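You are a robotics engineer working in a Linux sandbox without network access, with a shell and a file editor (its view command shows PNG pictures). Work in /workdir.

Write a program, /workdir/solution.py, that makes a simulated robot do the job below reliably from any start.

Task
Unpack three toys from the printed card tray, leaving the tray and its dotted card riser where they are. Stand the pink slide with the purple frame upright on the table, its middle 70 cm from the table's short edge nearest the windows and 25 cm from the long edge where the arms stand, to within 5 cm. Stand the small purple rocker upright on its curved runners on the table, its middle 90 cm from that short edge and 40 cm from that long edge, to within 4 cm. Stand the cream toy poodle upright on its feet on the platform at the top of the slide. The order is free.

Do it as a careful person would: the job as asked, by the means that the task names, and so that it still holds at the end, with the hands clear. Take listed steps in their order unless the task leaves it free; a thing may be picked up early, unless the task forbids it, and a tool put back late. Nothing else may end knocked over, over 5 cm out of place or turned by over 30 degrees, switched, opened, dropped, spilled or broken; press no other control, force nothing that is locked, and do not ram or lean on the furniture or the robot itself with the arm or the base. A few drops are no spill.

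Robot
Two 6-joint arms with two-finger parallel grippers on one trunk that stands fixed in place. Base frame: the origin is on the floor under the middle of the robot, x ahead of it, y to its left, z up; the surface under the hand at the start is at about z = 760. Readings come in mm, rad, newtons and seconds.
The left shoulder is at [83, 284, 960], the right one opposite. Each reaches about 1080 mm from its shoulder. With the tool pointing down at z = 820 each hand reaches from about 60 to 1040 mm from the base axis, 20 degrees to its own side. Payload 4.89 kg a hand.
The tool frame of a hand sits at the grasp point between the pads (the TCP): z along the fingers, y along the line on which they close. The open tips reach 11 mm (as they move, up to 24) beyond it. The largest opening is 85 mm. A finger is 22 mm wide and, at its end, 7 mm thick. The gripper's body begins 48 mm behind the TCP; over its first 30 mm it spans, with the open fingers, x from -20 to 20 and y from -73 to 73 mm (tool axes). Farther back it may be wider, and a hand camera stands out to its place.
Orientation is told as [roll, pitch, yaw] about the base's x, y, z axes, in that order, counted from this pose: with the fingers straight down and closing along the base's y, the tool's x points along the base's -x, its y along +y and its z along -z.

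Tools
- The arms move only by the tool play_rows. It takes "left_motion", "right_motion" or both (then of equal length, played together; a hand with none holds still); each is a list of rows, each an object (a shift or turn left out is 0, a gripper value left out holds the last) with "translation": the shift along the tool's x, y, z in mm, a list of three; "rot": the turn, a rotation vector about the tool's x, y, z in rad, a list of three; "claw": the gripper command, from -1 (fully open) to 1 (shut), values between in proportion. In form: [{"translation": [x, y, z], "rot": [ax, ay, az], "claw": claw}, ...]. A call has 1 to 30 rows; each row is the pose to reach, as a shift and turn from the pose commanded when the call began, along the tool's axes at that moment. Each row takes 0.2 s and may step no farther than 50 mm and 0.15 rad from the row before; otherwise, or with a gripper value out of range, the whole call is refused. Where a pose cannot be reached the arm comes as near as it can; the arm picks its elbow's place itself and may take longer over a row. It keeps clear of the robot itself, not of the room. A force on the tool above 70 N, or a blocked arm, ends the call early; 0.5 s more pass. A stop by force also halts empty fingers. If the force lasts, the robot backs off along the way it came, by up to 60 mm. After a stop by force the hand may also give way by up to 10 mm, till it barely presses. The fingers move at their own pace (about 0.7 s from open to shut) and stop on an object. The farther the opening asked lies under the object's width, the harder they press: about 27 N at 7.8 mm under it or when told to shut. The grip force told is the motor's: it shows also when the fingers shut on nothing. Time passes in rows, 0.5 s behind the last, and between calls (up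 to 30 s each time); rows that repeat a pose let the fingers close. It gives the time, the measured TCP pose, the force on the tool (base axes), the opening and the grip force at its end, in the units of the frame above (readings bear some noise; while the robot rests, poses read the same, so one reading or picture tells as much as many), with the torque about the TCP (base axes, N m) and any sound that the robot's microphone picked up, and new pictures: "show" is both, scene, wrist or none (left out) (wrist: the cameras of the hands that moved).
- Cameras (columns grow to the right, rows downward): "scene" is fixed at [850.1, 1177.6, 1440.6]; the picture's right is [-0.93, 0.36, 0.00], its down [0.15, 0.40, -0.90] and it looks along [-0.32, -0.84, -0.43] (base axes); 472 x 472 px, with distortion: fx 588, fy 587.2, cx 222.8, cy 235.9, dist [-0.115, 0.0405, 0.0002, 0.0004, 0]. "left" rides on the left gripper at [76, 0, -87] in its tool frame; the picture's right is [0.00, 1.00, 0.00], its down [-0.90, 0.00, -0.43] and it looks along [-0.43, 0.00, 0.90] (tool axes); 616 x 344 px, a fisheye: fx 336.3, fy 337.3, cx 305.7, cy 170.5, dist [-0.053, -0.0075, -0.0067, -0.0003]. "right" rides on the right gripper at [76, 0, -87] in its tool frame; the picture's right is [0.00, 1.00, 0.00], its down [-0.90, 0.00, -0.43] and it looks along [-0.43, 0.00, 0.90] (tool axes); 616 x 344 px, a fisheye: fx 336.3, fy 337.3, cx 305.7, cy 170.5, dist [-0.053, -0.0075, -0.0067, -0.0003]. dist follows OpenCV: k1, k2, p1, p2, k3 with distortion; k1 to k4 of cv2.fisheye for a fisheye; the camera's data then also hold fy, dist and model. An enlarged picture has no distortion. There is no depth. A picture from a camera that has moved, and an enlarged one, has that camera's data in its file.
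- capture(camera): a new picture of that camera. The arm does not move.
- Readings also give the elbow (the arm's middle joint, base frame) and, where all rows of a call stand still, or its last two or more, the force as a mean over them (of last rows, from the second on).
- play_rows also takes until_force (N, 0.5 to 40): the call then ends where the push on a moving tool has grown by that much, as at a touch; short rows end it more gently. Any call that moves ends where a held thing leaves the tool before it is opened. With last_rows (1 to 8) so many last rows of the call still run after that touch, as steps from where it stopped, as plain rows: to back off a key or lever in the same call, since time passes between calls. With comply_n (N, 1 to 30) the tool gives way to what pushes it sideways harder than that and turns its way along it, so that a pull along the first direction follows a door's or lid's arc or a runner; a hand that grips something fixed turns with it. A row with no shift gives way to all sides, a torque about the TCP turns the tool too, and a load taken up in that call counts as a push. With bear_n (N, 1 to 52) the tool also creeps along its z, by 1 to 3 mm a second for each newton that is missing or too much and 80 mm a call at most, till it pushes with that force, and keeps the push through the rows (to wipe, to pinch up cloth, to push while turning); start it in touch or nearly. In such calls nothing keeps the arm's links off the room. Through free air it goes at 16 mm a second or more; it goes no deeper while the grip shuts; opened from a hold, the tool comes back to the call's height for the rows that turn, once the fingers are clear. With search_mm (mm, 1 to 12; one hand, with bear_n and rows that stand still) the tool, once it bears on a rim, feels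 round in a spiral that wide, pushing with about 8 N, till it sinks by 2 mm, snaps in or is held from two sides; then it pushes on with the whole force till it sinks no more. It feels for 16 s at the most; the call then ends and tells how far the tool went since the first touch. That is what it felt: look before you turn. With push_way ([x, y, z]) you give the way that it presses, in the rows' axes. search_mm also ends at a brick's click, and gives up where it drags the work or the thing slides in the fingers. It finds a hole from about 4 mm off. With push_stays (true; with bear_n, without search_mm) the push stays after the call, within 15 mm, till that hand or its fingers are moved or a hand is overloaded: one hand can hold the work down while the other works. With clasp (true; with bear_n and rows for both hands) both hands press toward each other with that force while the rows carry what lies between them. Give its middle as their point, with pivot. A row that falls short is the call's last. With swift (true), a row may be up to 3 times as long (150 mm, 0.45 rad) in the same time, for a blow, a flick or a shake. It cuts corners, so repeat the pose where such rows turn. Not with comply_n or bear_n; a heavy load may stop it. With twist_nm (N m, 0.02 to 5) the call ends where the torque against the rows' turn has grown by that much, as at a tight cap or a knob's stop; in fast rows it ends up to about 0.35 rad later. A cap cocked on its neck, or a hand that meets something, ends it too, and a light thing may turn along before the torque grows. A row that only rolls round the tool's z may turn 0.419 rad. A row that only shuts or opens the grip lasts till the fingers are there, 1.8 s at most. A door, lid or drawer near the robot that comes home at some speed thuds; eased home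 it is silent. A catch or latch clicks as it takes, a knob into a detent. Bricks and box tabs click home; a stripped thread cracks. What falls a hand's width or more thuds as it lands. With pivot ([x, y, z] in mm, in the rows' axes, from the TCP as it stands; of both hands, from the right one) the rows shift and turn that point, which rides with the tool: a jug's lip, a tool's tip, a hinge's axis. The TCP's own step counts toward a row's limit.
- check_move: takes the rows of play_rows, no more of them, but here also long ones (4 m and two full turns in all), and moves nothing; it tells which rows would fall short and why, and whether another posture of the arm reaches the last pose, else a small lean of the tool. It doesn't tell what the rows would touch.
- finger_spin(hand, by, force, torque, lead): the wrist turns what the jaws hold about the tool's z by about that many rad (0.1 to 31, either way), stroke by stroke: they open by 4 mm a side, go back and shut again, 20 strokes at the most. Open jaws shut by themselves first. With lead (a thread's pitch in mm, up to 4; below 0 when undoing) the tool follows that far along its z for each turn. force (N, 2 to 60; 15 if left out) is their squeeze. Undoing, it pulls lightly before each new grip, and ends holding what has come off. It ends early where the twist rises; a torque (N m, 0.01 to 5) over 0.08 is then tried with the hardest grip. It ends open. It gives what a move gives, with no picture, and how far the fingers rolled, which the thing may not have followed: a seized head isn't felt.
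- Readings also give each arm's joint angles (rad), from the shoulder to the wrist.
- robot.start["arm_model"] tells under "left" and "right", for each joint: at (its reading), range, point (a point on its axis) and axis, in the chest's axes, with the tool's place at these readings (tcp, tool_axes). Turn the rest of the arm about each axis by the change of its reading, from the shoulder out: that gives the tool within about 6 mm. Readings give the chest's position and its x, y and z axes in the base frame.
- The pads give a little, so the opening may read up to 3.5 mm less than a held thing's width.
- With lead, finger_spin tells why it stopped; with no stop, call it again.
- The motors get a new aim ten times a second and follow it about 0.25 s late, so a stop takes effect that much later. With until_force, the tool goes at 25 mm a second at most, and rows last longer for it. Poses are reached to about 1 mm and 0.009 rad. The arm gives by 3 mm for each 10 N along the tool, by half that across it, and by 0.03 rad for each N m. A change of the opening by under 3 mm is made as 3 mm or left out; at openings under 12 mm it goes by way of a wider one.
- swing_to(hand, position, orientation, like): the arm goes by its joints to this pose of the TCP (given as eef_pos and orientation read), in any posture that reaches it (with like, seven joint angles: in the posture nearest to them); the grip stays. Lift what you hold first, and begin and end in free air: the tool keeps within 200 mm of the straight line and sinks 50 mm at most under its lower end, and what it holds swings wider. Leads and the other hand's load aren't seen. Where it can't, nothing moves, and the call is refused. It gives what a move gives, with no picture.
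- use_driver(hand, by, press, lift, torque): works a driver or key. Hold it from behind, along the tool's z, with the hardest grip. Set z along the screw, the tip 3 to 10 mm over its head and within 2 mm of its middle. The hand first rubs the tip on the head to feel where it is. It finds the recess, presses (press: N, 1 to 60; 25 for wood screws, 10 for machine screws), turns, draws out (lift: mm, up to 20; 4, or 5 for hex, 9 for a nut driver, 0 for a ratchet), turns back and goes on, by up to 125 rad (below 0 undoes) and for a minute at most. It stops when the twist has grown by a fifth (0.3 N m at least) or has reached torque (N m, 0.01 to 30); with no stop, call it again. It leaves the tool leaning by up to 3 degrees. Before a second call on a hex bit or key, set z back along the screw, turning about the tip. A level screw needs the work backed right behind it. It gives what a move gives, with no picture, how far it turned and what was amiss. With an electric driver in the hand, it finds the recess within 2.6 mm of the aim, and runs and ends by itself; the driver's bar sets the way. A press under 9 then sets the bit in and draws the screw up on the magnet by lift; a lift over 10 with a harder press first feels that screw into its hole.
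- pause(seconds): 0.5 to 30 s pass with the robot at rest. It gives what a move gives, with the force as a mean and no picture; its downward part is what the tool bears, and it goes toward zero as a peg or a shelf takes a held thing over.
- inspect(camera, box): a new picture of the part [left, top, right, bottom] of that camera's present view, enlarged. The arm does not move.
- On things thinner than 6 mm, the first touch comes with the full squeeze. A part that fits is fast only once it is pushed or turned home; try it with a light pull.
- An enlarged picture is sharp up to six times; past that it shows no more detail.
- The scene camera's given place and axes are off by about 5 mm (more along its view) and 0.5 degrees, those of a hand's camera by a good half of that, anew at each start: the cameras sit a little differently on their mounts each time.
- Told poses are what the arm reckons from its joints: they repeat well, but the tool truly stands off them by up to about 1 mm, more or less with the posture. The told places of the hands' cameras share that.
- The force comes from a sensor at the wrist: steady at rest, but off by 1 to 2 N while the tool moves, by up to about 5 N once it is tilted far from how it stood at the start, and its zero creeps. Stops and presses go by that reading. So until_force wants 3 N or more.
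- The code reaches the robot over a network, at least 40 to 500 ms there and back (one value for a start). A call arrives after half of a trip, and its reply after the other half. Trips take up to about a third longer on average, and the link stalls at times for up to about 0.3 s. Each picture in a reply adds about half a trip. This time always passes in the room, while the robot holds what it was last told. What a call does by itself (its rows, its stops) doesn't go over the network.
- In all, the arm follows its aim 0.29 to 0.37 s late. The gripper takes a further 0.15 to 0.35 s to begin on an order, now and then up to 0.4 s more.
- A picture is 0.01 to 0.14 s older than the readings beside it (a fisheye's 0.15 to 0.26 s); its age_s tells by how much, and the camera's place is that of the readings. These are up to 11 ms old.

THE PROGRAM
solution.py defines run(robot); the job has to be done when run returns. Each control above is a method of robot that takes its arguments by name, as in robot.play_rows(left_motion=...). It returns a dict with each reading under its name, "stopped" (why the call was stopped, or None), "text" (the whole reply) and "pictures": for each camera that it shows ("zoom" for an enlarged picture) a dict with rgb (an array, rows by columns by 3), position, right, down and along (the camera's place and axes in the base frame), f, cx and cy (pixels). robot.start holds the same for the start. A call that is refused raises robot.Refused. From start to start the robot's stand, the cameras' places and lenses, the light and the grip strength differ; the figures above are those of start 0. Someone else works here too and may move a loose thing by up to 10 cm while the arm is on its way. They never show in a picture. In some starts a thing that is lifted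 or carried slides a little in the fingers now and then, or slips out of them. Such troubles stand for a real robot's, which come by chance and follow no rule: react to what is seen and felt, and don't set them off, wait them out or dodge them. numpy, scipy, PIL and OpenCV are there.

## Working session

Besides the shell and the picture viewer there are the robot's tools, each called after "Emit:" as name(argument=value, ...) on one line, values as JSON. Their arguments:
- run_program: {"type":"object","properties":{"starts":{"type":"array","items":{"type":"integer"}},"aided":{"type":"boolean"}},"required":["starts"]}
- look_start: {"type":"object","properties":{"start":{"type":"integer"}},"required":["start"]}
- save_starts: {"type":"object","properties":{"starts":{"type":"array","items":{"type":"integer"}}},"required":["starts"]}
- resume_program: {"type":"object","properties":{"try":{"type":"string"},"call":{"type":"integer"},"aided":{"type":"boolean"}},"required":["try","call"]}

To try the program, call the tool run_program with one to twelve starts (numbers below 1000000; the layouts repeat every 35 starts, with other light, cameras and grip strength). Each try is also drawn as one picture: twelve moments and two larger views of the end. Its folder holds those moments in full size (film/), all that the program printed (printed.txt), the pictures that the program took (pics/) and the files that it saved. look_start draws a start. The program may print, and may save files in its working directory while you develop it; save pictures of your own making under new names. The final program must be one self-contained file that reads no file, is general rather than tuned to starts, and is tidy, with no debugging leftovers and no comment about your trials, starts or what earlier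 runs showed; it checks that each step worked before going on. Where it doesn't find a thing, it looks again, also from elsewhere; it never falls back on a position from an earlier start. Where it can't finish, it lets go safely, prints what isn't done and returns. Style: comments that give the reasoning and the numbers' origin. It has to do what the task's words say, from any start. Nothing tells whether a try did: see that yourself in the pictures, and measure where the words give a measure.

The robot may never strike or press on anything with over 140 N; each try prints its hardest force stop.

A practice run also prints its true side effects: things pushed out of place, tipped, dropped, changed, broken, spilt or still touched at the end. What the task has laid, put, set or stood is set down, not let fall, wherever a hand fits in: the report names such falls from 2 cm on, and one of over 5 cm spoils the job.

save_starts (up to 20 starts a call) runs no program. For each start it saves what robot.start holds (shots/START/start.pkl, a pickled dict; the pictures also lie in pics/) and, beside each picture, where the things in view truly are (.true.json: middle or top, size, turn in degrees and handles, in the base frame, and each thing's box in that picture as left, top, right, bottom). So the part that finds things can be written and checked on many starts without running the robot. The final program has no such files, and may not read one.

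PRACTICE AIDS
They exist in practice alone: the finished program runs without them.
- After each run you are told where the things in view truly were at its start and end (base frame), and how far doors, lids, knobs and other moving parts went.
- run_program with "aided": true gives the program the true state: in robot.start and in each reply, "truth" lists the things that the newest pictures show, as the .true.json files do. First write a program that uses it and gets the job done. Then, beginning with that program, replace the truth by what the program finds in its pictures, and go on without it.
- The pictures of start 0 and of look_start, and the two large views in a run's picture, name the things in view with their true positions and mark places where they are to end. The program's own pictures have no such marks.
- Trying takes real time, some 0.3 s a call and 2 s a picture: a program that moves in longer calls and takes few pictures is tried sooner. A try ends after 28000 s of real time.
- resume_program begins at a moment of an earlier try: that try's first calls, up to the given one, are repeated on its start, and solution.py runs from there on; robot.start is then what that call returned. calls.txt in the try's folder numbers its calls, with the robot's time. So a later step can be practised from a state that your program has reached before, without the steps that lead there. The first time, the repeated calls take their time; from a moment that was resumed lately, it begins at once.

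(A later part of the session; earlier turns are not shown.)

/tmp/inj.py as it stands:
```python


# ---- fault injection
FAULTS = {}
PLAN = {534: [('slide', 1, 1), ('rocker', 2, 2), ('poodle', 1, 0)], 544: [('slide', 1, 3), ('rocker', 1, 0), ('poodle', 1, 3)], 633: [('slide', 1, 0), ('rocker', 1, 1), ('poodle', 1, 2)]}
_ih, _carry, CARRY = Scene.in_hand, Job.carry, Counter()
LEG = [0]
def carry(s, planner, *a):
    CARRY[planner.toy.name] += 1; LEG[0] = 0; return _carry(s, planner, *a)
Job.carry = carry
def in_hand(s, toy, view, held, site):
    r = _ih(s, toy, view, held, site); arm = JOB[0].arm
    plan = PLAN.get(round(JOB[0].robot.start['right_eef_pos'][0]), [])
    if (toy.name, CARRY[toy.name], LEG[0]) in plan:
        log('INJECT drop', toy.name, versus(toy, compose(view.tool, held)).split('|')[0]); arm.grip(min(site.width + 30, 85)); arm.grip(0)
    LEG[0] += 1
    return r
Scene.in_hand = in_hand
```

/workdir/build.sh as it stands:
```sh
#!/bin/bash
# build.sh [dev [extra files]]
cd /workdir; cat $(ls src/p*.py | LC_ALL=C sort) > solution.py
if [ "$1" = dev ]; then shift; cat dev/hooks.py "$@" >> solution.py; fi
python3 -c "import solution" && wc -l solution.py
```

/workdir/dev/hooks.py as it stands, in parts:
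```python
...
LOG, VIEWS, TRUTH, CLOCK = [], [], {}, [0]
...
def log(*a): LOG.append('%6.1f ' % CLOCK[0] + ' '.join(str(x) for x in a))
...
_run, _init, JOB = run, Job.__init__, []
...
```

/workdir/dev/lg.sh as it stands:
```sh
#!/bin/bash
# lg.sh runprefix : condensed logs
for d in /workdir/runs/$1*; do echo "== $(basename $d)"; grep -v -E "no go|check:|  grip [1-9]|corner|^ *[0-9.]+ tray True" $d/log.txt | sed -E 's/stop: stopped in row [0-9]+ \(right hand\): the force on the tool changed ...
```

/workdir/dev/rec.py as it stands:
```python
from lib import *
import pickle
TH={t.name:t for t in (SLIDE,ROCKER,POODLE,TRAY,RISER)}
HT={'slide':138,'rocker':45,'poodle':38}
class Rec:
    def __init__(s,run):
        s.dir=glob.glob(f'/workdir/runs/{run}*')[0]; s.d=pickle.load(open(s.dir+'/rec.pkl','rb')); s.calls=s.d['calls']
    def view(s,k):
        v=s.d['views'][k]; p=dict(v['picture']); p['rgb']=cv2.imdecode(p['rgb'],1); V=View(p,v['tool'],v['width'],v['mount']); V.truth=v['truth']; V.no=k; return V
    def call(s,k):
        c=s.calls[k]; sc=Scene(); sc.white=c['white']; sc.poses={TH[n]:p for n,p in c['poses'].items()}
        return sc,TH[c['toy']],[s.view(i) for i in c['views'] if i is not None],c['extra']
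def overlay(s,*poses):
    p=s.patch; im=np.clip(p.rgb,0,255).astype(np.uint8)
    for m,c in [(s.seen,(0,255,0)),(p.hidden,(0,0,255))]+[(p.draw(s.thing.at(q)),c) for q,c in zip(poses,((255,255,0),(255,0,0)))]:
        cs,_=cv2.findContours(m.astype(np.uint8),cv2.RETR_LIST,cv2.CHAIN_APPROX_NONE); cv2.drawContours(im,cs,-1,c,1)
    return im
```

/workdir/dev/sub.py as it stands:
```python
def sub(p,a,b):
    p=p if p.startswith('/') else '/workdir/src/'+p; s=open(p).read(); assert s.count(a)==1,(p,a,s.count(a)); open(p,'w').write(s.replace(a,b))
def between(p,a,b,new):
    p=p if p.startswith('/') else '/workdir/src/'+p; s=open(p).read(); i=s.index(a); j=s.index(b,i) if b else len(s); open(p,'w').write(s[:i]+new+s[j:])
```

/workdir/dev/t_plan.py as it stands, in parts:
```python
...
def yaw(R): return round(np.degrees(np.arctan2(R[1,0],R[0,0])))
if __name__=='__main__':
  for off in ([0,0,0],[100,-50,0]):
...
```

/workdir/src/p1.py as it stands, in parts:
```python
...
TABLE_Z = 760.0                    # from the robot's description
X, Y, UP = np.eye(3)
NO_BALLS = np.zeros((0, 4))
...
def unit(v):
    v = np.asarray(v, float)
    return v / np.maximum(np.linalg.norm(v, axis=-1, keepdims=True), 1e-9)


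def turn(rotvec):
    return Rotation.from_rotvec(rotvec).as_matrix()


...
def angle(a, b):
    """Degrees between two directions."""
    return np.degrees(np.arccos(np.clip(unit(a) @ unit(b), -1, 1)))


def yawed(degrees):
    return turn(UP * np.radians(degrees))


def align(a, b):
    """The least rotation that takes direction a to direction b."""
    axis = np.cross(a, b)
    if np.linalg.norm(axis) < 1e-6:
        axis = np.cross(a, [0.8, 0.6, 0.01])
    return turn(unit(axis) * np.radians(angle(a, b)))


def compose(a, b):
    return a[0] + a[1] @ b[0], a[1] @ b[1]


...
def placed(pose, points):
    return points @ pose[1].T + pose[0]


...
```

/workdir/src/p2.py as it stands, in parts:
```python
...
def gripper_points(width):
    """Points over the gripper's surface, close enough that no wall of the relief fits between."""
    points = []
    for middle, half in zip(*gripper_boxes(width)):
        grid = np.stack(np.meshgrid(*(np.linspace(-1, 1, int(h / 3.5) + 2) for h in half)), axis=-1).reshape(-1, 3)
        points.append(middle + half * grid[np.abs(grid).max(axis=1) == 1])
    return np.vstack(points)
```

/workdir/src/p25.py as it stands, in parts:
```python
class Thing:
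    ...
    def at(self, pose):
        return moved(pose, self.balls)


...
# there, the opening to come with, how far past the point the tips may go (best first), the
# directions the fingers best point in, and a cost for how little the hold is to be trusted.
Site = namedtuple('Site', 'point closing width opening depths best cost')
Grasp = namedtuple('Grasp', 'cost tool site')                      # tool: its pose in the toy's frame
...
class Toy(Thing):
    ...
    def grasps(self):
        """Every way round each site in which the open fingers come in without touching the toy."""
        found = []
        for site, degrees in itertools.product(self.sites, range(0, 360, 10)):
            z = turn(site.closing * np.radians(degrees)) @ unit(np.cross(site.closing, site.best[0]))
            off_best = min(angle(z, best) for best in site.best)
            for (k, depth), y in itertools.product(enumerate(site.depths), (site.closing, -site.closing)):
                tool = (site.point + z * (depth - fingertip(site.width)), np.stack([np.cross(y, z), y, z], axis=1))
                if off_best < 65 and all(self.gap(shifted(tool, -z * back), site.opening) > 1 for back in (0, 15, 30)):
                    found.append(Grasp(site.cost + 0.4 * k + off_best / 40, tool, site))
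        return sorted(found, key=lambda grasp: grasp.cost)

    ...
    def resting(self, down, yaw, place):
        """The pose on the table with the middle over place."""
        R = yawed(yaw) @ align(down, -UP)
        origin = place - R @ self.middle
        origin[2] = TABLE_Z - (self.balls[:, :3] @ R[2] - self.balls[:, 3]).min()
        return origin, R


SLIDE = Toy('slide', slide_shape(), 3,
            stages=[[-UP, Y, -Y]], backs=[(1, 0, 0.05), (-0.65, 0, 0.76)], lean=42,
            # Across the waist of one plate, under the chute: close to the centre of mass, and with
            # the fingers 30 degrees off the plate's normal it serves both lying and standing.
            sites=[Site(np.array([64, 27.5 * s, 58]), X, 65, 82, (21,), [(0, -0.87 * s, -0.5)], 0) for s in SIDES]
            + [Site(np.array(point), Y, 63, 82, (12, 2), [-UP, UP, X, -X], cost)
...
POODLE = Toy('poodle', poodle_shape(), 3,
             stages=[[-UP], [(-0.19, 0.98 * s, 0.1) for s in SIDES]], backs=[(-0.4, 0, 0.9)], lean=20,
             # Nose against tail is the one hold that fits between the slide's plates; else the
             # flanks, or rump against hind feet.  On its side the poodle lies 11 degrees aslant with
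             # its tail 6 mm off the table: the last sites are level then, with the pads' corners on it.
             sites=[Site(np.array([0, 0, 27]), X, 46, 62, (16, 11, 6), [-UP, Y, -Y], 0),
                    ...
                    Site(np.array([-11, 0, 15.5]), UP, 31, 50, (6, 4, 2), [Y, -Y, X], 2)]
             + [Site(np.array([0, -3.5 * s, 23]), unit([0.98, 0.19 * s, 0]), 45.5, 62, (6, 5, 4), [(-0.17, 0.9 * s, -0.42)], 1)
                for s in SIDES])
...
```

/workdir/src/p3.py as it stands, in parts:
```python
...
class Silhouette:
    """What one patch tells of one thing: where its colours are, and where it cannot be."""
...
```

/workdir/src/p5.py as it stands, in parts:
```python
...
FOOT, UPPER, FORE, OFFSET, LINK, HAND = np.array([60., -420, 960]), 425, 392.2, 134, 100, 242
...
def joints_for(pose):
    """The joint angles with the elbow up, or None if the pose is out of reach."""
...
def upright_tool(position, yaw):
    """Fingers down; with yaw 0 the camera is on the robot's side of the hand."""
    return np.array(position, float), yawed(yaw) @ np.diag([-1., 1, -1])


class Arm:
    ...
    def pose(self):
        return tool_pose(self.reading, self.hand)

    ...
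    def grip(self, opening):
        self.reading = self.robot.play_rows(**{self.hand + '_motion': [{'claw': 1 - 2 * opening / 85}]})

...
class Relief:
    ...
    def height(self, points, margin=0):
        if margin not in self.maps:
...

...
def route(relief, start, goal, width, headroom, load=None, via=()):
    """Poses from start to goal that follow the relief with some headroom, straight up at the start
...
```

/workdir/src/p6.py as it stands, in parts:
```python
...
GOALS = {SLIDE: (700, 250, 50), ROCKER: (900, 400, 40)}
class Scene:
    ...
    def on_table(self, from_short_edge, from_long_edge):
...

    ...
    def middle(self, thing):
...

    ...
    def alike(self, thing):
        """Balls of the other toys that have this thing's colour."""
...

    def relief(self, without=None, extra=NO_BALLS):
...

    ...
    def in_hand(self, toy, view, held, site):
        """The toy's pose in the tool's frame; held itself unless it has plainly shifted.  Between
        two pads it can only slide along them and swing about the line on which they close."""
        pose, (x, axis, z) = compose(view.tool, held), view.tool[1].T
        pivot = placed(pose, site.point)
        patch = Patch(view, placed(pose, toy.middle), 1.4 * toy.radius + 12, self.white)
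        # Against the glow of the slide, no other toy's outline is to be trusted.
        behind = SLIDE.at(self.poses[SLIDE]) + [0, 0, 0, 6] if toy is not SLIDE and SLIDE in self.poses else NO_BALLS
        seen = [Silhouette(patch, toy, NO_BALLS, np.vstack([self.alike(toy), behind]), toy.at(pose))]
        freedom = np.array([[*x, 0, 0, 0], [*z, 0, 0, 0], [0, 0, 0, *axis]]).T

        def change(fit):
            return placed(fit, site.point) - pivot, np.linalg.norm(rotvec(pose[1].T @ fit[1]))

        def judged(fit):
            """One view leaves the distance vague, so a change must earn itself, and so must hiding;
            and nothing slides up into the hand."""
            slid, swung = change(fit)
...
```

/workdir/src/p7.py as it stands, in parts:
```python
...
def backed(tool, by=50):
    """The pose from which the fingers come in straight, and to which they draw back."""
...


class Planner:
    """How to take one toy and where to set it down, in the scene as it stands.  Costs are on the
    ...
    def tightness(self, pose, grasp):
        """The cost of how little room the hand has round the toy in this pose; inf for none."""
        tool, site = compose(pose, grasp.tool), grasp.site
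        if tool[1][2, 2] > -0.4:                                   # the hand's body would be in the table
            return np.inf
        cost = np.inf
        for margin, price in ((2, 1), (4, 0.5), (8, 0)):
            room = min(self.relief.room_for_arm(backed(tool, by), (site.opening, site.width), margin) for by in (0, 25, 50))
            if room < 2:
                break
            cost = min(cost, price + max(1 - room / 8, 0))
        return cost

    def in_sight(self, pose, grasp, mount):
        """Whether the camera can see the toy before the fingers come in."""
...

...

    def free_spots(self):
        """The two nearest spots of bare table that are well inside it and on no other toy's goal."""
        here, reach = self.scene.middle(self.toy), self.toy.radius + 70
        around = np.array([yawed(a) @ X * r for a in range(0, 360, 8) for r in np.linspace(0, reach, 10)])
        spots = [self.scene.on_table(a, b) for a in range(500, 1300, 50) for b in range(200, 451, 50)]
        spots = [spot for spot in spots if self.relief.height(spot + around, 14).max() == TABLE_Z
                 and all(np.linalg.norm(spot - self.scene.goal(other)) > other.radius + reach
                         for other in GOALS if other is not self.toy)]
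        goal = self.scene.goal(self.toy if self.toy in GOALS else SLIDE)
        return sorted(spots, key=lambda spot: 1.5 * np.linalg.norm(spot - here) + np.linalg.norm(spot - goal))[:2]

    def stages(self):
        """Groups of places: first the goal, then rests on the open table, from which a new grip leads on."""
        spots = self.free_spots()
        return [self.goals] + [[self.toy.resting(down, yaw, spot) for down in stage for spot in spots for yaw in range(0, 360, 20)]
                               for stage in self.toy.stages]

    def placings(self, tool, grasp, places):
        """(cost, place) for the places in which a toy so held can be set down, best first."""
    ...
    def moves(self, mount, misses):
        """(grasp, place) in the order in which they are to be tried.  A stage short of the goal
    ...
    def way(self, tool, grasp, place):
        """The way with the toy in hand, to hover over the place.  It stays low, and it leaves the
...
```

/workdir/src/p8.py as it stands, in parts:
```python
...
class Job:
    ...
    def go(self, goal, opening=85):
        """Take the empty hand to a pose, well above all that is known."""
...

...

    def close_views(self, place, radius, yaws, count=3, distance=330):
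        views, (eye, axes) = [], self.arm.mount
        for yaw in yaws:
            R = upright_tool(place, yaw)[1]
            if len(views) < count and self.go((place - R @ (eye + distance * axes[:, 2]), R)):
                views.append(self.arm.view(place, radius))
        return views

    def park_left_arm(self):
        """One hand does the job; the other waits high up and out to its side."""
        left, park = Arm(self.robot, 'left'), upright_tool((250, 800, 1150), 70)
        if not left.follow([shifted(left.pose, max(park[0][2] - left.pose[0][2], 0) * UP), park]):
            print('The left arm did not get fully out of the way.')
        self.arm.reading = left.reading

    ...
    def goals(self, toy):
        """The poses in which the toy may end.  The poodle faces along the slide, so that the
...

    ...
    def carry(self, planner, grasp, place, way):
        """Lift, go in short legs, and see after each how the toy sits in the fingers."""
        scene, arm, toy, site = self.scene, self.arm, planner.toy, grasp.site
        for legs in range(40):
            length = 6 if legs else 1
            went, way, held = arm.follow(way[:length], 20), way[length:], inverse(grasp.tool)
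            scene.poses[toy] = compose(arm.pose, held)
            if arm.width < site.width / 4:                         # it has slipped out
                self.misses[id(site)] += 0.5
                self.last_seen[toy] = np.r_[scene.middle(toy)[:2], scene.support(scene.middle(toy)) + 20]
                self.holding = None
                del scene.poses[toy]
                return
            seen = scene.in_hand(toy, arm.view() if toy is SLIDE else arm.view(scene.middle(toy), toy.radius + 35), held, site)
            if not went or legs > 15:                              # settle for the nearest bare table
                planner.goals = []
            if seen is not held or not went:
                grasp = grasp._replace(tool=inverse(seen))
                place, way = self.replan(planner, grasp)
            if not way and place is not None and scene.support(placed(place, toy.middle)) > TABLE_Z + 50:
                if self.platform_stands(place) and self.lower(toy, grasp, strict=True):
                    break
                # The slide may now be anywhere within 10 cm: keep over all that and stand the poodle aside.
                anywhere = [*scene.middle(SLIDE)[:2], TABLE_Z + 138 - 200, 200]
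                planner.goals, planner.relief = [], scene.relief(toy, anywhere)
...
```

View /tmp/m.png

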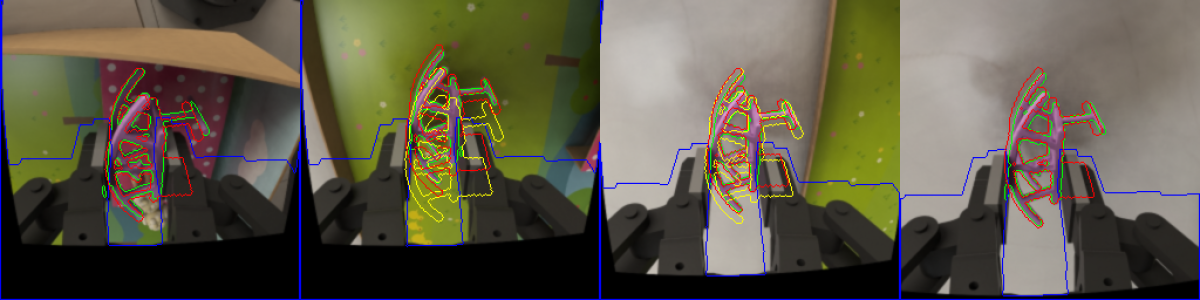

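```bash
cd /workdir/dev; python3 - <<'E'
from sub import *
sub('p25.py',"""# directions the fingers best point in, and a cost for how little the hold is to be trusted.
Site = namedtuple('Site', 'point closing width opening depths best cost')""","""# directions the fingers best point in, a cost for how little the hold is to be trusted, and the
# degrees by which the fingers may point otherwise.
Site = namedtuple('Site', 'point closing width opening depths best cost leeway', defaults=[65])""")
sub('p25.py',"if off_best < 65 and all","if off_best < site.leeway and all")
sub('p25.py',"""             # its tail 6 mm off the table: the last sites are level then, with the pads' corners on it.""",
"""             # its tail 6 mm off the table: the last sites are level then, and bring the pads' corners
             # to 1.5 mm over the table with the fingers 25 degrees off the vertical.""")
sub('p25.py',"unit([0.98, 0.19 * s, 0]), 45.5, 62, (6, 5, 4), [(-0.17, 0.9 * s, -0.42)], 1)","unit([0.98, 0.19 * s, 0]), 45, 58, (8.7,), [(-0.18, 0.926 * s, -0.331)], 1, 5)")
sub('p7.py',"            if room < 2:","            if room < 1:")
between('p7.py',"    def free_spots(","    def stages(",'''    def free_spots(self):
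        """The three nearest spots of bare table that are well inside it, in easy reach of the arm,
        and on no goal that is still to be filled."""
        scene, here, reach = self.scene, self.scene.middle(self.toy), self.toy.radius + 60
        around = np.array([yawed(a) @ X * r for a in range(0, 360, 8) for r in np.linspace(0, reach, 10)])
        kept_free = [other for other in GOALS if other is not self.toy and not
                     (other in scene.poses and np.linalg.norm((scene.middle(other) - scene.goal(other))[:2]) < 50)]
        spots = [scene.on_table(a, b) for a in range(350, 1300, 40) for b in range(160, 481, 40)]
        spots = [spot for spot in spots if np.linalg.norm((spot - FOOT)[:2]) < 780
                 and self.relief.height(spot + around, 14).max() == TABLE_Z
                 and all(np.linalg.norm(spot - scene.goal(other)) > other.radius + reach for other in kept_free)]
        goal, found = scene.goal(self.toy if self.toy in GOALS else SLIDE), []
        for spot in sorted(spots, key=lambda spot: 1.5 * np.linalg.norm(spot - here) + np.linalg.norm(spot - goal)):
            if all(np.linalg.norm(spot - other) > 70 for other in found):
                found.append(spot)
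        return found[:3]

''')
between('p8.py',"    def close_views(","    def park_left_arm(",'''    def close_views(self, place, radius, yaws, count=3, distance=330):
        """Enlarged views with the fingers down, or leant toward the arm's foot where that is too far."""
        views, (eye, axes) = [], self.arm.mount
        leans = [turn(unit(np.cross(UP, FOOT - place)) * np.radians(a)) for a in (0, 15, 30)]
        for yaw in yaws:
            tools = [(place - R @ (eye + distance * axes[:, 2]), R) for R in leans @ upright_tool(place, yaw)[1]]
            tools = [tool for tool in tools if joints_for(tool) is not None]
            if len(views) < count and tools and self.go(tools[0]):
                views.append(self.arm.view(place, radius))
        return views

''')
sub('p8.py',"""            seen = scene.in_hand(toy, arm.view() if toy is SLIDE else arm.view(scene.middle(toy), toy.radius + 35), held, site)
            if not went or legs > 15:                              # settle for the nearest bare table
                planner.goals = []
            if seen is not held or not went:""","""            # In the hand's shade the poodle has no telling colour; but it cannot tilt unless the opening shrinks.
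            seen = held if toy is POODLE else scene.in_hand(
                toy, arm.view() if toy is SLIDE else arm.view(scene.middle(toy), toy.radius + 35), held, site)
            astray = not went or abs(arm.width - width) > 3.5
            if astray or legs > 15:                                # settle for the nearest bare table
                planner.goals, width = [], arm.width
            if astray or seen is not held:""")
sub('p8.py',"        scene, arm, toy, site = self.scene, self.arm, planner.toy, grasp.site\n        for legs","        scene, arm, toy, site, width = self.scene, self.arm, planner.toy, grasp.site, self.arm.width\n        for legs")
between('p6.py',"        # Against the glow of the slide","        freedom =","""        behind = self.alike(toy) + [0, 0, 0, 6]                    # with its blur and its glow
        seen = [Silhouette(patch, toy, NO_BALLS, behind, toy.at(pose))]
""")
E
cat > t_p3.py <<'E'
from rec import *
from t_plan import goals,yaw
import collections,time,sys
def chain(sc,toy,mount,n=4):
    seq=[]; t0=time.time()
    for it in range(n):
        pl=Planner(sc,toy,goals(sc,toy)); ok=False
        for g,place in pl.moves(mount,collections.Counter()):
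            tool=compose(sc.poses[toy],g.tool); w=pl.way(tool,g,place)
            wi=route(sc.relief(),upright_tool((500,-100,1050),0),backed(tool),g.site.opening,40)
            if w and wi: ok=True; break
        if not ok: seq.append('NONE'); break
        done=any(place is p for p in pl.goals)
        seq.append('s%d c%.1f t%.1f/%.1f %s'%([id(s) for s in toy.sites].index(id(g.site)),g.cost,pl.tightness(sc.poses[toy],g),pl.tightness(place,g),'GOAL' if done else '%s@%s'%((-place[1][2]).round().astype(int),place[0][:2].round().astype(int)))); sc.poses[toy]=place
        d=-place[1][2]
        if max(toy.rests@d)<.99: n=max([r for r in toy.rests if abs(r[1])>.9],key=lambda r:r@d); R=align(place[1]@n,-UP)@place[1]; sc.poses[toy]=toy.resting(n,yaw(R@align(n,-UP).T),placed(place,toy.middle))
        if done: break
    return ' | '.join(seq)+' %.0fs'%(time.time()-t0)
def state(run,k,off):
    R=Rec(run); sc,toy,V,ex=R.call(k); sc.corner=(np.array([250,-900,760.])+off,np.eye(3)); sc.clutter=R.d['clutter']; return sc,R.d['views'][V[0].no]['mount']
if __name__=='__main__':
    for s in (3,4): 
        g=[g for g in POODLE.grasps if g.site is POODLE.sites[s]]; pose=POODLE.resting(POODLE.rests[1 if s==4 else 2],0,np.array([500,0,760.]))
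        print(len(g),[(angle(compose(pose,x.tool)[1][:,2],-UP).round(1),(placed(compose(pose,x.tool),gripper_points(45))[:,2].min()-760).round(2)) for x in g])
    for run,k,off in (('014_start20',34,(0,-50,0)),('014_start20',50,(0,-50,0)),('014_start21',43,(50,-50,0)),('014_start22',76,(100,0,0))):
        sc,m=state(run,k,off); print(run,sc.middle(POODLE).round(),chain(sc,POODLE,m))
E
python3 t_p3.py
```

```text
2 [(np.float64(154.7), np.float64(-199.87)), (np.float64(154.7), np.float64(-199.87))]
2 [(np.float64(154.7), np.float64(-199.87)), (np.float64(154.7), np.float64(-199.87))]
014_start20 [279. 128. 803.] NONE 17s
014_start20 [660. 112. 771.] NONE 16s
014_start21 [ 605. -130.  771.] NONE 15s
014_start22 [783. 165. 771.] NONE 15s
```

```bash
cd /workdir/dev; cat > t_a.py <<'E'
from t_p3 import *
for s in (3,4): 
    g=[g for g in POODLE.grasps if g.site is POODLE.sites[s]]; pose=POODLE.resting(POODLE.rests[1 if s==3 else 2],0,np.array([500,0,760.]))
    print(len(g),[(angle(compose(pose,x.tool)[1][:,2],-UP).round(1),[(placed(compose(pose,x.tool),gripper_points(w))[:,2].min()-760).round(2) for w in (45,58)]) for x in g])
sc,m=state('014_start20',50,(0,-50,0)); pl=Planner(sc,POODLE,goals(sc,POODLE)); print(pl.free_spots()); pose=sc.poses[POODLE]
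for g in POODLE.grasps:
    if g.site.leeway==5: print(pl.tightness(pose,g),joints_for(compose(pose,g.tool)),pl.in_sight(pose,g,m), [len(pl.placings(compose(pose,g.tool),g,s)) for s in pl.stages()])
E
python3 t_a.py
```

```text
2 [(np.float64(25.1), [np.float64(1.55), np.float64(3.45)]), (np.float64(25.1), [np.float64(1.55), np.float64(3.45)])]
2 [(np.float64(25.1), [np.float64(1.55), np.float64(3.45)]), (np.float64(25.1), [np.float64(1.55), np.float64(3.45)])]
[array([650.,  80., 760.]), array([ 730., -200.,  760.]), array([ 730., -280.,  760.])]
0.8067995226045923 [ 0.68  0.92  1.29  2.42  1.96 -2.09] True [0, 0, 44, 0]
0.8067995226045923 [0.68 0.92 1.29 2.42 1.96 1.05] True [0, 0, 41, 0]
inf None False [0, 0, 41, 0]
inf None False [0, 0, 43, 0]
```

```bash
cd /workdir/dev; python3 - <<'E'
from sub import *
sub('p25.py',"Site(np.array([0, -3.5 * s, 23]), unit([0.98, 0.19 * s, 0]), 45, 58, (8.7,), [(-0.18, 0.926 * s, -0.331)], 1, 5)","Site(np.array([0, 0.8 * s, 19.2]), unit([0.98, 0.19 * s, 0]), 45, 58, (3.7,), [(-0.172, 0.888 * s, -0.427)], 1, 5)")
sub('p25.py',"with the fingers 25 degrees off the vertical.","with the fingers 31 degrees off the vertical.")
E
python3 t_a.py | head -4; sed -i 's/POODLE.rests\[1 if s==4 else 2\]/POODLE.rests[1 if s==3 else 2]/' t_p3.py; python3 t_p3.py | tail -4
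```

```text
2 [(np.float64(31.0), [np.float64(1.43), np.float64(3.23)]), (np.float64(31.0), [np.float64(1.43), np.float64(3.23)])]
2 [(np.float64(31.0), [np.float64(1.43), np.float64(3.23)]), (np.float64(31.0), [np.float64(1.43), np.float64(3.23)])]
[array([650.,  80., 760.]), array([ 730., -200.,  760.]), array([ 730., -280.,  760.])]
inf None False [0, 8, 29, 0]
014_start20 [279. 128. 803.] s3 c1.0 t0.8/0.0 [ 0  0 -1]@[ 730 -200] | s0 c0.0 t0.0/0.7 GOAL 2s
014_start20 [660. 112. 771.] s3 c1.0 t0.8/0.0 [ 0  0 -1]@[ 730 -280] | s0 c0.4 t0.0/0.3 GOAL 2s
014_start21 [ 605. -130.  771.] s3 c1.0 t1.8/0.8 [ 0 -1  0]@[ 725 -292] | s3 c1.0 t0.8/0.0 [ 0  0 -1]@[ 740 -280] | s0 c0.0 t0.0/0.7 GOAL 9s
014_start22 [783. 165. 771.] s2 c3.3 t0.6/0.6 [0 1 0]@[ 786 -211] | s4 c1.0 t0.8/0.0 [ 0  0 -1]@[ 590 -350] | s0 c0.0 t0.0/0.7 GOAL 8s
```

```bash
cd /workdir; cat > dev/inject.py <<'E'


# ---- fault injection
PLAN = %s
_fo, _carry, CARRY, LEG, NOW = Arm.follow, Job.carry, Counter(), [0], [None]
def carry(s, planner, *a):
    CARRY[planner.toy.name] += 1; LEG[0] = 0; NOW[0] = planner.toy; return _carry(s, planner, *a)
Job.carry = carry
def follow(arm, poses, stride=42, *a, **k):
    r = _fo(arm, poses, stride, *a, **k)
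    if stride == 20 and JOB[0].holding:
        toy = NOW[0]
        if toy is POODLE: arm.view(arm.pose[0], 60); t = TRUTH.get('toy poodle', {}); log('  leg', LEG[0], 'w', arm.width, arm.pose[0], t.get('centre'), t.get('tilt'))
        if (toy.name, CARRY[toy.name], LEG[0]) in PLAN.get(round(JOB[0].robot.start['right_eef_pos'][0]), []):
            log('INJECT drop', toy.name, arm.pose[0]); arm.grip(min(arm.width + 30, 85)); _fo(arm, [backed(arm.pose, 40)], 30); arm.grip(0)
        LEG[0] += 1
    return r
Arm.follow = follow
E
python3 - <<'E'
P={553:[('poodle',1,0)],576:[('poodle',1,1),('rocker',2,2)],622:[('poodle',1,4),('slide',1,2)]}
open('/tmp/inj.py','w').write(open('dev/inject.py').read().replace('%s',repr(P),1))
E
./build.sh dev /tmp/inj.py
```

```text
1572 solution.py
```

Emit:
run_program(starts=[23,24,25], aided=true)

```text
start 23: the program ran to its end; ended at 548 s after 305 calls; force stops 0; side effects: none; picture: runs/016_start23/film.png
truly, at the start (base frame, mm): toy rocker middle [310.0, 120.0, 809.0], turned 72.0 degrees; marble table centre top [730.0, 110.0, 760.0], turned 90.0 degrees; toy slide middle [438.0, 148.0, 794.0], turned 72.0 degrees; marble table window end top [650.0, -430.0, 760.0], turned 90.0 degrees; toy poodle middle [328.0, 187.0, 811.0], turned -80.0 degrees; slide platform top [440.0, 211.0, 794.0], turned 72.0 degrees; cut plastic tie middle [479.0, 375.0, 765.0], turned 90.0 degrees; cut plastic tie middle [468.0, 347.0, 765.0], turned 90.0 degrees; tray side flap middle [500.0, 501.0, 792.0], turned to 41.0 degrees (shut 0.0, open 85.0); cut plastic tie middle [473.0, 410.0, 765.0], turned 90.0 degrees; cut plastic tie middle [493.0, 440.0, 765.0], turned 90.0 degrees; tray front tab middle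 [623.0, 452.0, 774.0], turned to 38.0 degrees (shut 0.0, open 85.0); tray front flap middle [563.0, 219.0, 771.0], turned to 14.0 degrees (shut 0.0, open 85.0); printed card tray middle [426.0, 253.0, 808.0], turned 72.0 degrees; cut plastic tie middle [399.0, 420.0, 765.0], turned 90.0 degrees; tray corner tab middle [364.0, 524.0, 817.0], turned to 30.0 degrees (shut 0.0, open 85.0)
truly, at the end (base frame, mm): toy rocker middle [699.0, 3.0, 783.0], turned 30.0 degrees; marble table centre top [730.0, 110.0, 760.0], turned 90.0 degrees; toy slide middle [546.0, -199.0, 829.0], turned 45.0 degrees; marble table window end top [650.0, -430.0, 760.0], turned 90.0 degrees; toy poodle middle [589.0, -156.0, 865.0], turned -136.0 degrees; slide platform top [589.0, -156.0, 847.0], turned 45.0 degrees; blue dress doll head middle [673.0, -400.0, 774.0], turned to 0.9 degrees (shut 0.0, open 50.0); blue dress doll left arm middle [709.0, -384.0, 769.0], turned to -18.9 degrees (shut 0.0, open 170.0); blue dress doll left hair lock middle [693.0, -386.0, 762.0], turned to 0.0 degrees (shut 0.0, open 80.0); blue dress doll left hair lock end middle [713.0, -380.0, 763.0], turned to -0.0 degrees (shut 0.0, open 130.0); blue dress doll left leg middle [747.0, -392.0, 784.0], turned to 37.0 degrees (shut 0.0, open 90.0); blue dress doll middle [710.0, -400.0, 773.0], turned 90.0 degrees; blue dress doll right leg middle [747.0, -408.0, 785.0], turned to 39.0 degrees (shut 0.0, open 90.0); blue dress doll right arm middle [709.0, -416.0, 769.0], turned to -18.7 degrees (shut 0.0, open 170.0); blue dress doll right hair lock middle [693.0, -420.0, 762.0], turned to -0.0 degrees (shut 0.0, open 80.0); blue dress doll right hair lock end middle [715.0, -433.0, 763.0], turned to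 0.0 degrees (shut 0.0, open 130.0)
truly, parts that move: tray side flap turns from 0 (shut) to 85 (open) degrees: 41 at the start, 41 to 41.1 on the way, 41.1 at the end; tray front tab turns from 0 (shut) to 85 (open) degrees: 38 at the start, 38 to 38 on the way, 38 at the end; tray front flap turns from 0 (shut) to 85 (open) degrees: 14 at the start, 14 to 14 on the way, 14 at the end; tray corner tab turns from 0 (shut) to 85 (open) degrees: 30 at the start, 30 to 30 on the way, 30 at the end; blue dress doll right hair lock end turns from 0 (shut) to 130 (open) degrees: 0 at the start, 0 to 0 on the way, 0 at the end; blue dress doll head turns from 0 (shut) to 50 (open) degrees: 0.9 at the start, 0.9 to 0.9 on the way, 0.9 at the end; blue dress doll right arm turns from 0 (shut) to 170 (open) degrees: -18.7 at the start, -18.7 to -18.7 on the way, -18.7 at the end; blue dress doll right leg turns from 0 (shut) to 90 (open) degrees: 39 at the start, 39 to 39 on the way, 39 at the end
All three toys stand where they should.

start 24: the program ran to its end; ended at 579 s after 343 calls; force stops 0; side effects: none; picture: runs/016_start24/film.png
truly, at the start (base frame, mm): toy rocker middle [260.0, 70.0, 809.0], turned 72.0 degrees; marble table centre top [680.0, 60.0, 760.0], turned 90.0 degrees; toy slide middle [388.0, 98.0, 794.0], turned 72.0 degrees; marble table window end top [600.0, -480.0, 760.0], turned 90.0 degrees; toy poodle middle [278.0, 136.0, 811.0], turned -80.0 degrees; slide platform top [390.0, 161.0, 794.0], turned 72.0 degrees; tray front tab middle [573.0, 402.0, 774.0], turned to 38.0 degrees (shut 0.0, open 85.0); cut plastic tie middle [511.0, 321.0, 765.0], turned 90.0 degrees; tray side flap middle [450.0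, 450.0, 792.0], turned to 41.0 degrees (shut 0.0, open 85.0); cut plastic tie middle [443.0, 390.0, 765.0], turned 90.0 degrees; cut plastic tie middle [429.0, 324.0, 765.0], turned 90.0 degrees; cut plastic tie middle [423.0, 359.0, 765.0], turned 90.0 degrees; cut plastic tie middle [418.0, 297.0, 765.0], turned 90.0 degrees; tray front flap middle [513.0, 169.0, 771.0], turned to 14.0 degrees (shut 0.0, open 85.0); big doll head middle [746.0, 322.0, 775.0], turned to -0.0 degrees (shut 0.0, open 50.0); tray corner tab middle [314.0, 474.0, 817.0], turned to 30.0 degrees (shut 0.0, open 85.0)
truly, at the end (base frame, mm): toy rocker middle [643.0, -71.0, 783.0], turned 56.0 degrees; marble table centre top [680.0, 60.0, 760.0], turned 90.0 degrees; toy slide middle [494.0, -252.0, 829.0], turned 45.0 degrees; marble table window end top [600.0, -480.0, 760.0], turned 90.0 degrees; toy poodle middle [538.0, -208.0, 865.0], turned -136.0 degrees; slide platform top [537.0, -209.0, 847.0], turned 45.0 degrees; blue dress doll head middle [623.0, -450.0, 774.0], turned to 0.9 degrees (shut 0.0, open 50.0); blue dress doll left arm middle [659.0, -434.0, 769.0], turned to -18.9 degrees (shut 0.0, open 170.0); blue dress doll left hair lock middle [643.0, -436.0, 762.0], turned to 0.0 degrees (shut 0.0, open 80.0); blue dress doll left hair lock end middle [663.0, -430.0, 763.0], turned to -0.0 degrees (shut 0.0, open 130.0); blue dress doll left leg middle [697.0, -442.0, 784.0], turned to 37.0 degrees (shut 0.0, open 90.0); blue dress doll middle [660.0, -450.0, 773.0], turned 90.0 degrees; blue dress doll right leg middle [696.0, -458.0, 785.0], turned to 39.0 degrees (shut 0.0, open 90.0); blue dress doll right arm middle [659.0, -466.0, 769.0], turned to -18.7 degrees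 (shut 0.0, open 170.0); blue dress doll right hair lock middle [643.0, -470.0, 762.0], turned to -0.0 degrees (shut 0.0, open 80.0); blue dress doll right hair lock end middle [665.0, -484.0, 763.0], turned to 0.0 degrees (shut 0.0, open 130.0)
truly, parts that move: tray front tab turns from 0 (shut) to 85 (open) degrees: 38 at the start, 38 to 38 on the way, 38 at the end; tray side flap turns from 0 (shut) to 85 (open) degrees: 41 at the start, 41 to 41.1 on the way, 41.1 at the end; tray front flap turns from 0 (shut) to 85 (open) degrees: 14 at the start, 14 to 14 on the way, 14 at the end; big doll head turns from 0 (shut) to 50 (open) degrees: -0 at the start, -0 to -0 on the way, -0 at the end; tray corner tab turns from 0 (shut) to 85 (open) degrees: 30 at the start, 30 to 30 on the way, 30 at the end; blue dress doll left arm turns from 0 (shut) to 170 (open) degrees: -18.9 at the start, -18.9 to -18.9 on the way, -18.9 at the end; blue dress doll left hair lock end turns from 0 (shut) to 130 (open) degrees: -0 at the start, -0 to -0 on the way, -0 at the end; blue dress doll left hair lock turns from 0 (shut) to 80 (open) degrees: 0 at the start, 0 to 0 on the way, 0 at the end
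All three toys stand where they should.

start 25: the program ran to its end; ended at 540 s after 307 calls; force stops 0; side effects: puppy was dropped, not set down; picture: runs/016_start25/film.png
truly, at the start (base frame, mm): toy rocker middle [310.0, 70.0, 809.0], turned 72.0 degrees; marble table centre top [730.0, 60.0, 760.0], turned 90.0 degrees; toy slide middle [438.0, 98.0, 794.0], turned 72.0 degrees; marble table window end top [650.0, -480.0, 760.0], turned 90.0 degrees; toy poodle middle [328.0, 136.0, 811.0], turned -80.0 degrees; slide platform top [440.0, 161.0, 794.0], turned 72.0 degrees; tray front tab middle [623.0, 402.0, 774.0], turned to 38.0 degrees (shut 0.0, open 85.0); tray side flap middle [500.0, 450.0, 792.0], turned to 41.0 degrees (shut 0.0, open 85.0); cut plastic tie middle [561.0, 321.0, 765.0], turned 90.0 degrees; blue dress doll head middle [673.0, -450.0, 774.0], turned to 0.9 degrees (shut 0.0, open 50.0); blue dress doll left arm middle [709.0, -434.0, 769.0], turned to -18.9 degrees (shut 0.0, open 170.0); blue dress doll left hair lock middle [693.0, -436.0, 762.0], turned to 0.0 degrees (shut 0.0, open 80.0); blue dress doll left leg middle [747.0, -442.0, 784.0], turned to 37.0 degrees (shut 0.0, open 90.0); blue dress doll left hair lock end middle [713.0, -430.0, 763.0], turned to -0.0 degrees (shut 0.0, open 130.0); blue dress doll middle [710.0, -450.0, 773.0], turned 90.0 degrees; cut plastic tie middle [493.0, 390.0, 765.0], turned 90.0 degrees
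truly, at the end (base frame, mm): toy rocker middle [695.0, -49.0, 783.0], turned 61.0 degrees; marble table centre top [730.0, 60.0, 760.0], turned 90.0 degrees; toy slide middle [544.0, -250.0, 829.0], turned 45.0 degrees; marble table window end top [650.0, -480.0, 760.0], turned 90.0 degrees; toy poodle middle [588.0, -205.0, 865.0], turned -136.0 degrees; slide platform top [587.0, -207.0, 847.0], turned 45.0 degrees; blue dress doll head middle [673.0, -450.0, 774.0], turned to 0.9 degrees (shut 0.0, open 50.0); blue dress doll left arm middle [709.0, -434.0, 769.0], turned to -18.9 degrees (shut 0.0, open 170.0); blue dress doll left hair lock middle [693.0, -436.0, 762.0], turned to 0.0 degrees (shut 0.0, open 80.0); blue dress doll left hair lock end middle [713.0, -430.0, 763.0], turned to -0.0 degrees (shut 0.0, open 130.0); blue dress doll left leg middle [747.0, -442.0, 784.0], turned to 37.0 degrees (shut 0.0, open 90.0); blue dress doll middle [710.0, -450.0, 773.0], turned 90.0 degrees; blue dress doll right leg middle [746.0, -458.0, 785.0], turned to 39.0 degrees (shut 0.0, open 90.0); blue dress doll right arm middle [709.0, -466.0, 769.0], turned to -18.7 degrees (shut 0.0, open 170.0); blue dress doll right hair lock middle [693.0, -470.0, 762.0], turned to -0.0 degrees (shut 0.0, open 80.0); blue dress doll right hair lock end middle [715.0, -484.0, 763.0], turned to 0.0 degrees (shut 0.0, open 130.0)
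truly, parts that move: tray front tab turns from 0 (shut) to 85 (open) degrees: 38 at the start, 38 to 38 on the way, 38 at the end; tray side flap turns from 0 (shut) to 85 (open) degrees: 41 at the start, 41 to 41.1 on the way, 41.1 at the end; blue dress doll head turns from 0 (shut) to 50 (open) degrees: 0.9 at the start, 0.9 to 0.9 on the way, 0.9 at the end; blue dress doll left arm turns from 0 (shut) to 170 (open) degrees: -18.9 at the start, -18.9 to -18.9 on the way, -18.9 at the end; blue dress doll left hair lock turns from 0 (shut) to 80 (open) degrees: 0 at the start, 0 to 0 on the way, 0 at the end; blue dress doll left leg turns from 0 (shut) to 90 (open) degrees: 37 at the start, 37 to 37 on the way, 37 at the end; blue dress doll left hair lock end turns from 0 (shut) to 130 (open) degrees: -0 at the start, -0 to -0 on the way, -0 at the end; blue dress doll right leg turns from 0 (shut) to 90 (open) degrees: 39 at the start, 39 to 39 on the way, 39 at the end
All three toys stand where they should.
```

```bash
cd /workdir; dev/lg.sh 016 110 | grep -E "==|INJECT|leg|identify.*poodle|CHANGED|NONE|False|NO MOVE|PICK poodle" | cut -c1-105; dev/lg.sh 016_start24 110 | awk '/INJECT drop rocker/{f=1} f' | head -4
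```

```text
== 016_start23
 49.7 identify @2 poodle 4 c0.53 NONE at [540.8 165.7 790. ]
 49.7 identify @3 poodle 4 c0.77 NONE at [513.7 80.1 790. ]
 49.7 identify @4 poodle 4 c0.09 [328 186 811] y100 t0 | err [ 0 -1 0] y+0 t0/0
 248.5 PICK rocker site 1 z [ 0. 8. -6.] x [-0. 6. 8.] c0.7 False
 350.6 identify @31 poodle 3 c0.07 [328 187 811] y100 t0 | err [0 0 0] y+0 t0/0
 365.4 PICK poodle site 0 z [ 0. -0. -10.] x [ 0. 10. -0.] c0.0 True
 366.6 leg 0 w 46.0 [327.5 187.1 840.7] [327.0, 187.0, 826.0] 1
 366.6 INJECT drop poodle [327.5 187.1 840.7]
 395.6 identify @33 poodle 3 c0.09 [327 187 811] y100 t0 | err [0 0 0] y+0 t0/0
 410.6 PICK poodle site 0 z [ 0. -0. -10.] x [ 0. 10. -0.] c0.0 True
 411.7 leg 0 w 46.0 [326.9 187. 840.3] [327.0, 187.0, 826.0] 1
 414.9 leg 1 w 46.0 [483.7 132.8 825.6] [484.0, 133.0, 811.0] 1
 418.4 leg 2 w 46.0 [578.5 32.9 846.4] [578.0, 33.0, 831.0] 1
 421.6 leg 3 w 46.0 [584. -67.6 943.1] [584.0, -67.0, 928.0] 1
 424.3 leg 4 w 46.0 [ 588.3 -156.6 934.3] [588.0, -156.0, 919.0] 1
 456.9 identify @36 poodle 3 c0.31 [ 590 -157 866] y46 t0 | err [ 1 -1 1] y+2 t0/0
 545.5 identify @39 poodle 3 c0.30 [ 589 -157 866] y46 t0 | err [ 0 -1 1] y+2 t0/0
== 016_start24
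 46.9 identify @2 poodle 4 c0.09 [278 137 811] y101 t0 | err [0 1 0] y+1 t0/0
 240.5 INJECT drop rocker [628.7 -43.4 830.9]
 316.8 identify @25 poodle 3 c0.08 [278 137 811] y99 t0 | err [0 0 0] y-1 t0/0
 330.7 PICK poodle site 0 z [ 0. -0. -10.] x [ 0. 10. -0.] c0.0 True
 331.8 leg 0 w 46.0 [278.1 136.7 839.9] [278.0, 137.0, 825.0] 0
 334.7 leg 1 w 46.0 [433.7 83.9 825.8] [434.0, 84.0, 811.0] 1
 334.7 INJECT drop poodle [433.7 83.9 825.8]
 362.7 identify @27 poodle 3 c0.09 [434 83 781] y100 t0 | err [0 0 0] y+0 t0/0
 371.9 PICK poodle site 0 z [ 0. -0. -10.] x [ 0. 10. -0.] c0.0 False
 395.6 identify @29 poodle 3 c1.08 NONE at [434.4 82.7 781.3]
 428.2 identify @30 poodle 3 c1.12 [437 153 781] y93 t0 | err [1 0 0] y+0 t0/0
 453.6 PICK poodle site 0 z [ 0. -0. -10.] x [ 0. 10. -0.] c0.0 True
 454.7 leg 0 w 46.0 [436.7 153. 810.2] [436.0, 153.0, 796.0] 0
 457.6 leg 1 w 46.0 [543.3 98.7 808.1] [543.0, 99.0, 794.0] 0
 461.0 leg 2 w 46.0 [539.9 -84.9 906.9] [540.0, -85.0, 893.0] 2
 463.8 leg 3 w 46.0 [ 538.8 -208.9 936.4] [539.0, -208.0, 923.0] 2
 494.9 identify @33 poodle 3 c0.24 [ 539 -209 866] y45 t0 | err [ 1 -1 1] y+1 t0/0
 577.0 identify @36 poodle 3 c0.24 [ 539 -209 866] y45 t0 | err [ 1 -1 1] y+1 t0/0
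== 016_start25
 49.5 identify @2 poodle 4 c0.11 [327 136 811] y100 t0 | err [-1 0 0] y+0 t0/0
 110.4 INJECT drop slide [687.5 46.4 871.1]
 155.0 in_hand @9 CHANGED w 56.1 [700 -7 807] y59 t83 | err [-8 4 15] y+9 t83/90
 399.3 identify @33 poodle 3 c0.18 [327 136 811] y99 t0 | err [-1 -1 0] y-1 t0/0
 414.2 PICK poodle site 0 z [ 0. -0. -10.] x [ 0. 10. -0.] c0.0 True
 415.4 leg 0 w 46.0 [327.8 135.9 840.1] [328.0, 136.0, 825.0] 0
 418.8 leg 1 w 46.0 [504.4 76.3 829.6] [505.0, 76.0, 815.0] 0
 422.4 leg 2 w 46.0 [577.5 -40.6 852.5] [578.0, -40.0, 838.0] 0
 425.9 leg 3 w 46.0 [ 585.2 -164.3 947.2] [585.0, -164.0, 932.0] 1
 427.9 leg 4 w 46.0 [ 587.3 -206. 935.9] [588.0, -206.0, 921.0] 0
 427.9 INJECT drop poodle [ 587.3 -206. 935.9]
 451.9 identify @35 poodle 3 c0.38 [ 588 -206 866] y45 t0 | err [ 0 -1 1] y+1 t0/0
 538.1 identify @38 poodle 3 c0.37 [ 588 -206 866] y46 t0 | err [ 0 -1 1] y+2 t0/0
 240.5 INJECT drop rocker [628.7 -43.4 830.9]
 245.1 grip 0 -> 0.0 19.8 z 868.0
 265.3 identify @23 rocker 3 c0.11 [644 -71 782] y57 t0 | err [ 1 0 -1] y+1 t0/4
 291.4 identify @24 slide 3 c0.27 [ 495 -251 829] y44 t0 | err [1 1 0] y-1 t0/0
```

```bash
cd /workdir; dev/lg.sh 016_start23 125 | awk '$1>225 && $1<300' | grep -v in_hand; dev/lg.sh 016_start25 125 | awk '$1>108 && $1<215'
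```

```text
 237.4 identify @21 rocker 3 c0.12 [657 10 778] y60 t89 | err [ 0 -1 1] y+0 t89/89
 248.5 confirm @22 rocker c0.33 [702 40 778] y107 t89 | err [ -2 -27 1] y+34 t89/89
 248.5 PICK rocker site 1 z [ 0. 8. -6.] x [-0. 6. 8.] c0.7 False
 269.2 identify @23 rocker 3 c1.16 [703 65 778] y73 t90 | err [-1 -2 1] y+0 t90/89
 279.9 confirm @24 rocker c0.11 [700 68 778] y79 t90 | err [-4 1 1] y+6 t90/89
 285.5 grip 0 -> 42.4 21.2 z 791.6
 285.5 PICK rocker site 1 z [ 0. 8. -6.] x [-0. 6. 8.] c0.7 True
 110.4 INJECT drop slide [687.5 46.4 871.1]
 114.9 grip 0 -> 0.0 16.2 z 908.1
 136.6 identify @7 slide 3 c0.20 [681 5 792] y59 t89 | err [1 0 0] y+1 t89/90
 148.1 confirm @8 slide c0.12 [679 5 792] y59 t89 | err [-1 0 0] y+1 t89/90
 153.3 grip 0 -> 65.1 19.7 z 817.6
 153.3 PICK slide site 0 z [ 0. 9. -5.] x [-0. 5. 9.] c0.0 True
 155.0 #88 stop: stopped in row 4 (right hand): the held thing left the tool; F [-1.0, -0.8, -0.2] at [724.0, 53.2, 871.7]
 155.0 #88 heard: thud
 155.0 in_hand @9 CHANGED w 56.1 [700 -7 807] y59 t83 | err [-8 4 15] y+9 t83/90
 155.0 replan [ 655 -281 792] y20 t89 
 179.0 identify @10 slide 3 c0.43 [708 -12 792] y51 t89 | err [ 0 -1 0] y+1 t89/90
 188.2 confirm @11 slide c0.10 [708 -10 792] y51 t89 | err [0 1 0] y+1 t89/90
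 193.8 grip 0 -> 65.1 19.8 z 817.7
 193.8 PICK slide site 0 z [ 0. 9. -5.] x [-0. 5. 9.] c0.0 True
 195.4 in_hand @12 same w 65.1 [709 -12 845] y51 t89 | err [ 0 -1 1] y+1 t89/90
 197.9 in_hand @13 same w 64.5 [668 -74 861] y55 t69 | err [-2 2 3] y+1 t69/71
 200.5 in_hand @14 same w 64.5 [ 631 -133 865] y59 t46 | err [0 2 4] y+1 t46/48
 203.1 in_hand @15 same w 64.5 [ 592 -190 871] y57 t24 | err [1 0 5] y+0 t24/26
 205.6 in_hand @16 same w 64.5 [ 551 -243 868] y47 t3 | err [ 1 -2 4] y+0 t3/5
 207.1 in_hand @17 same w 64.5 [ 546 -250 867] y45 t0 | err [ 2 -2 4] y+1 t0/2
 213.3 #124 touch F [2.1, 1.3, 4.3] at [609.4, -223.2, 821.5]
 213.3 SET slide True [ 546 -250 834] y45 t0 
```

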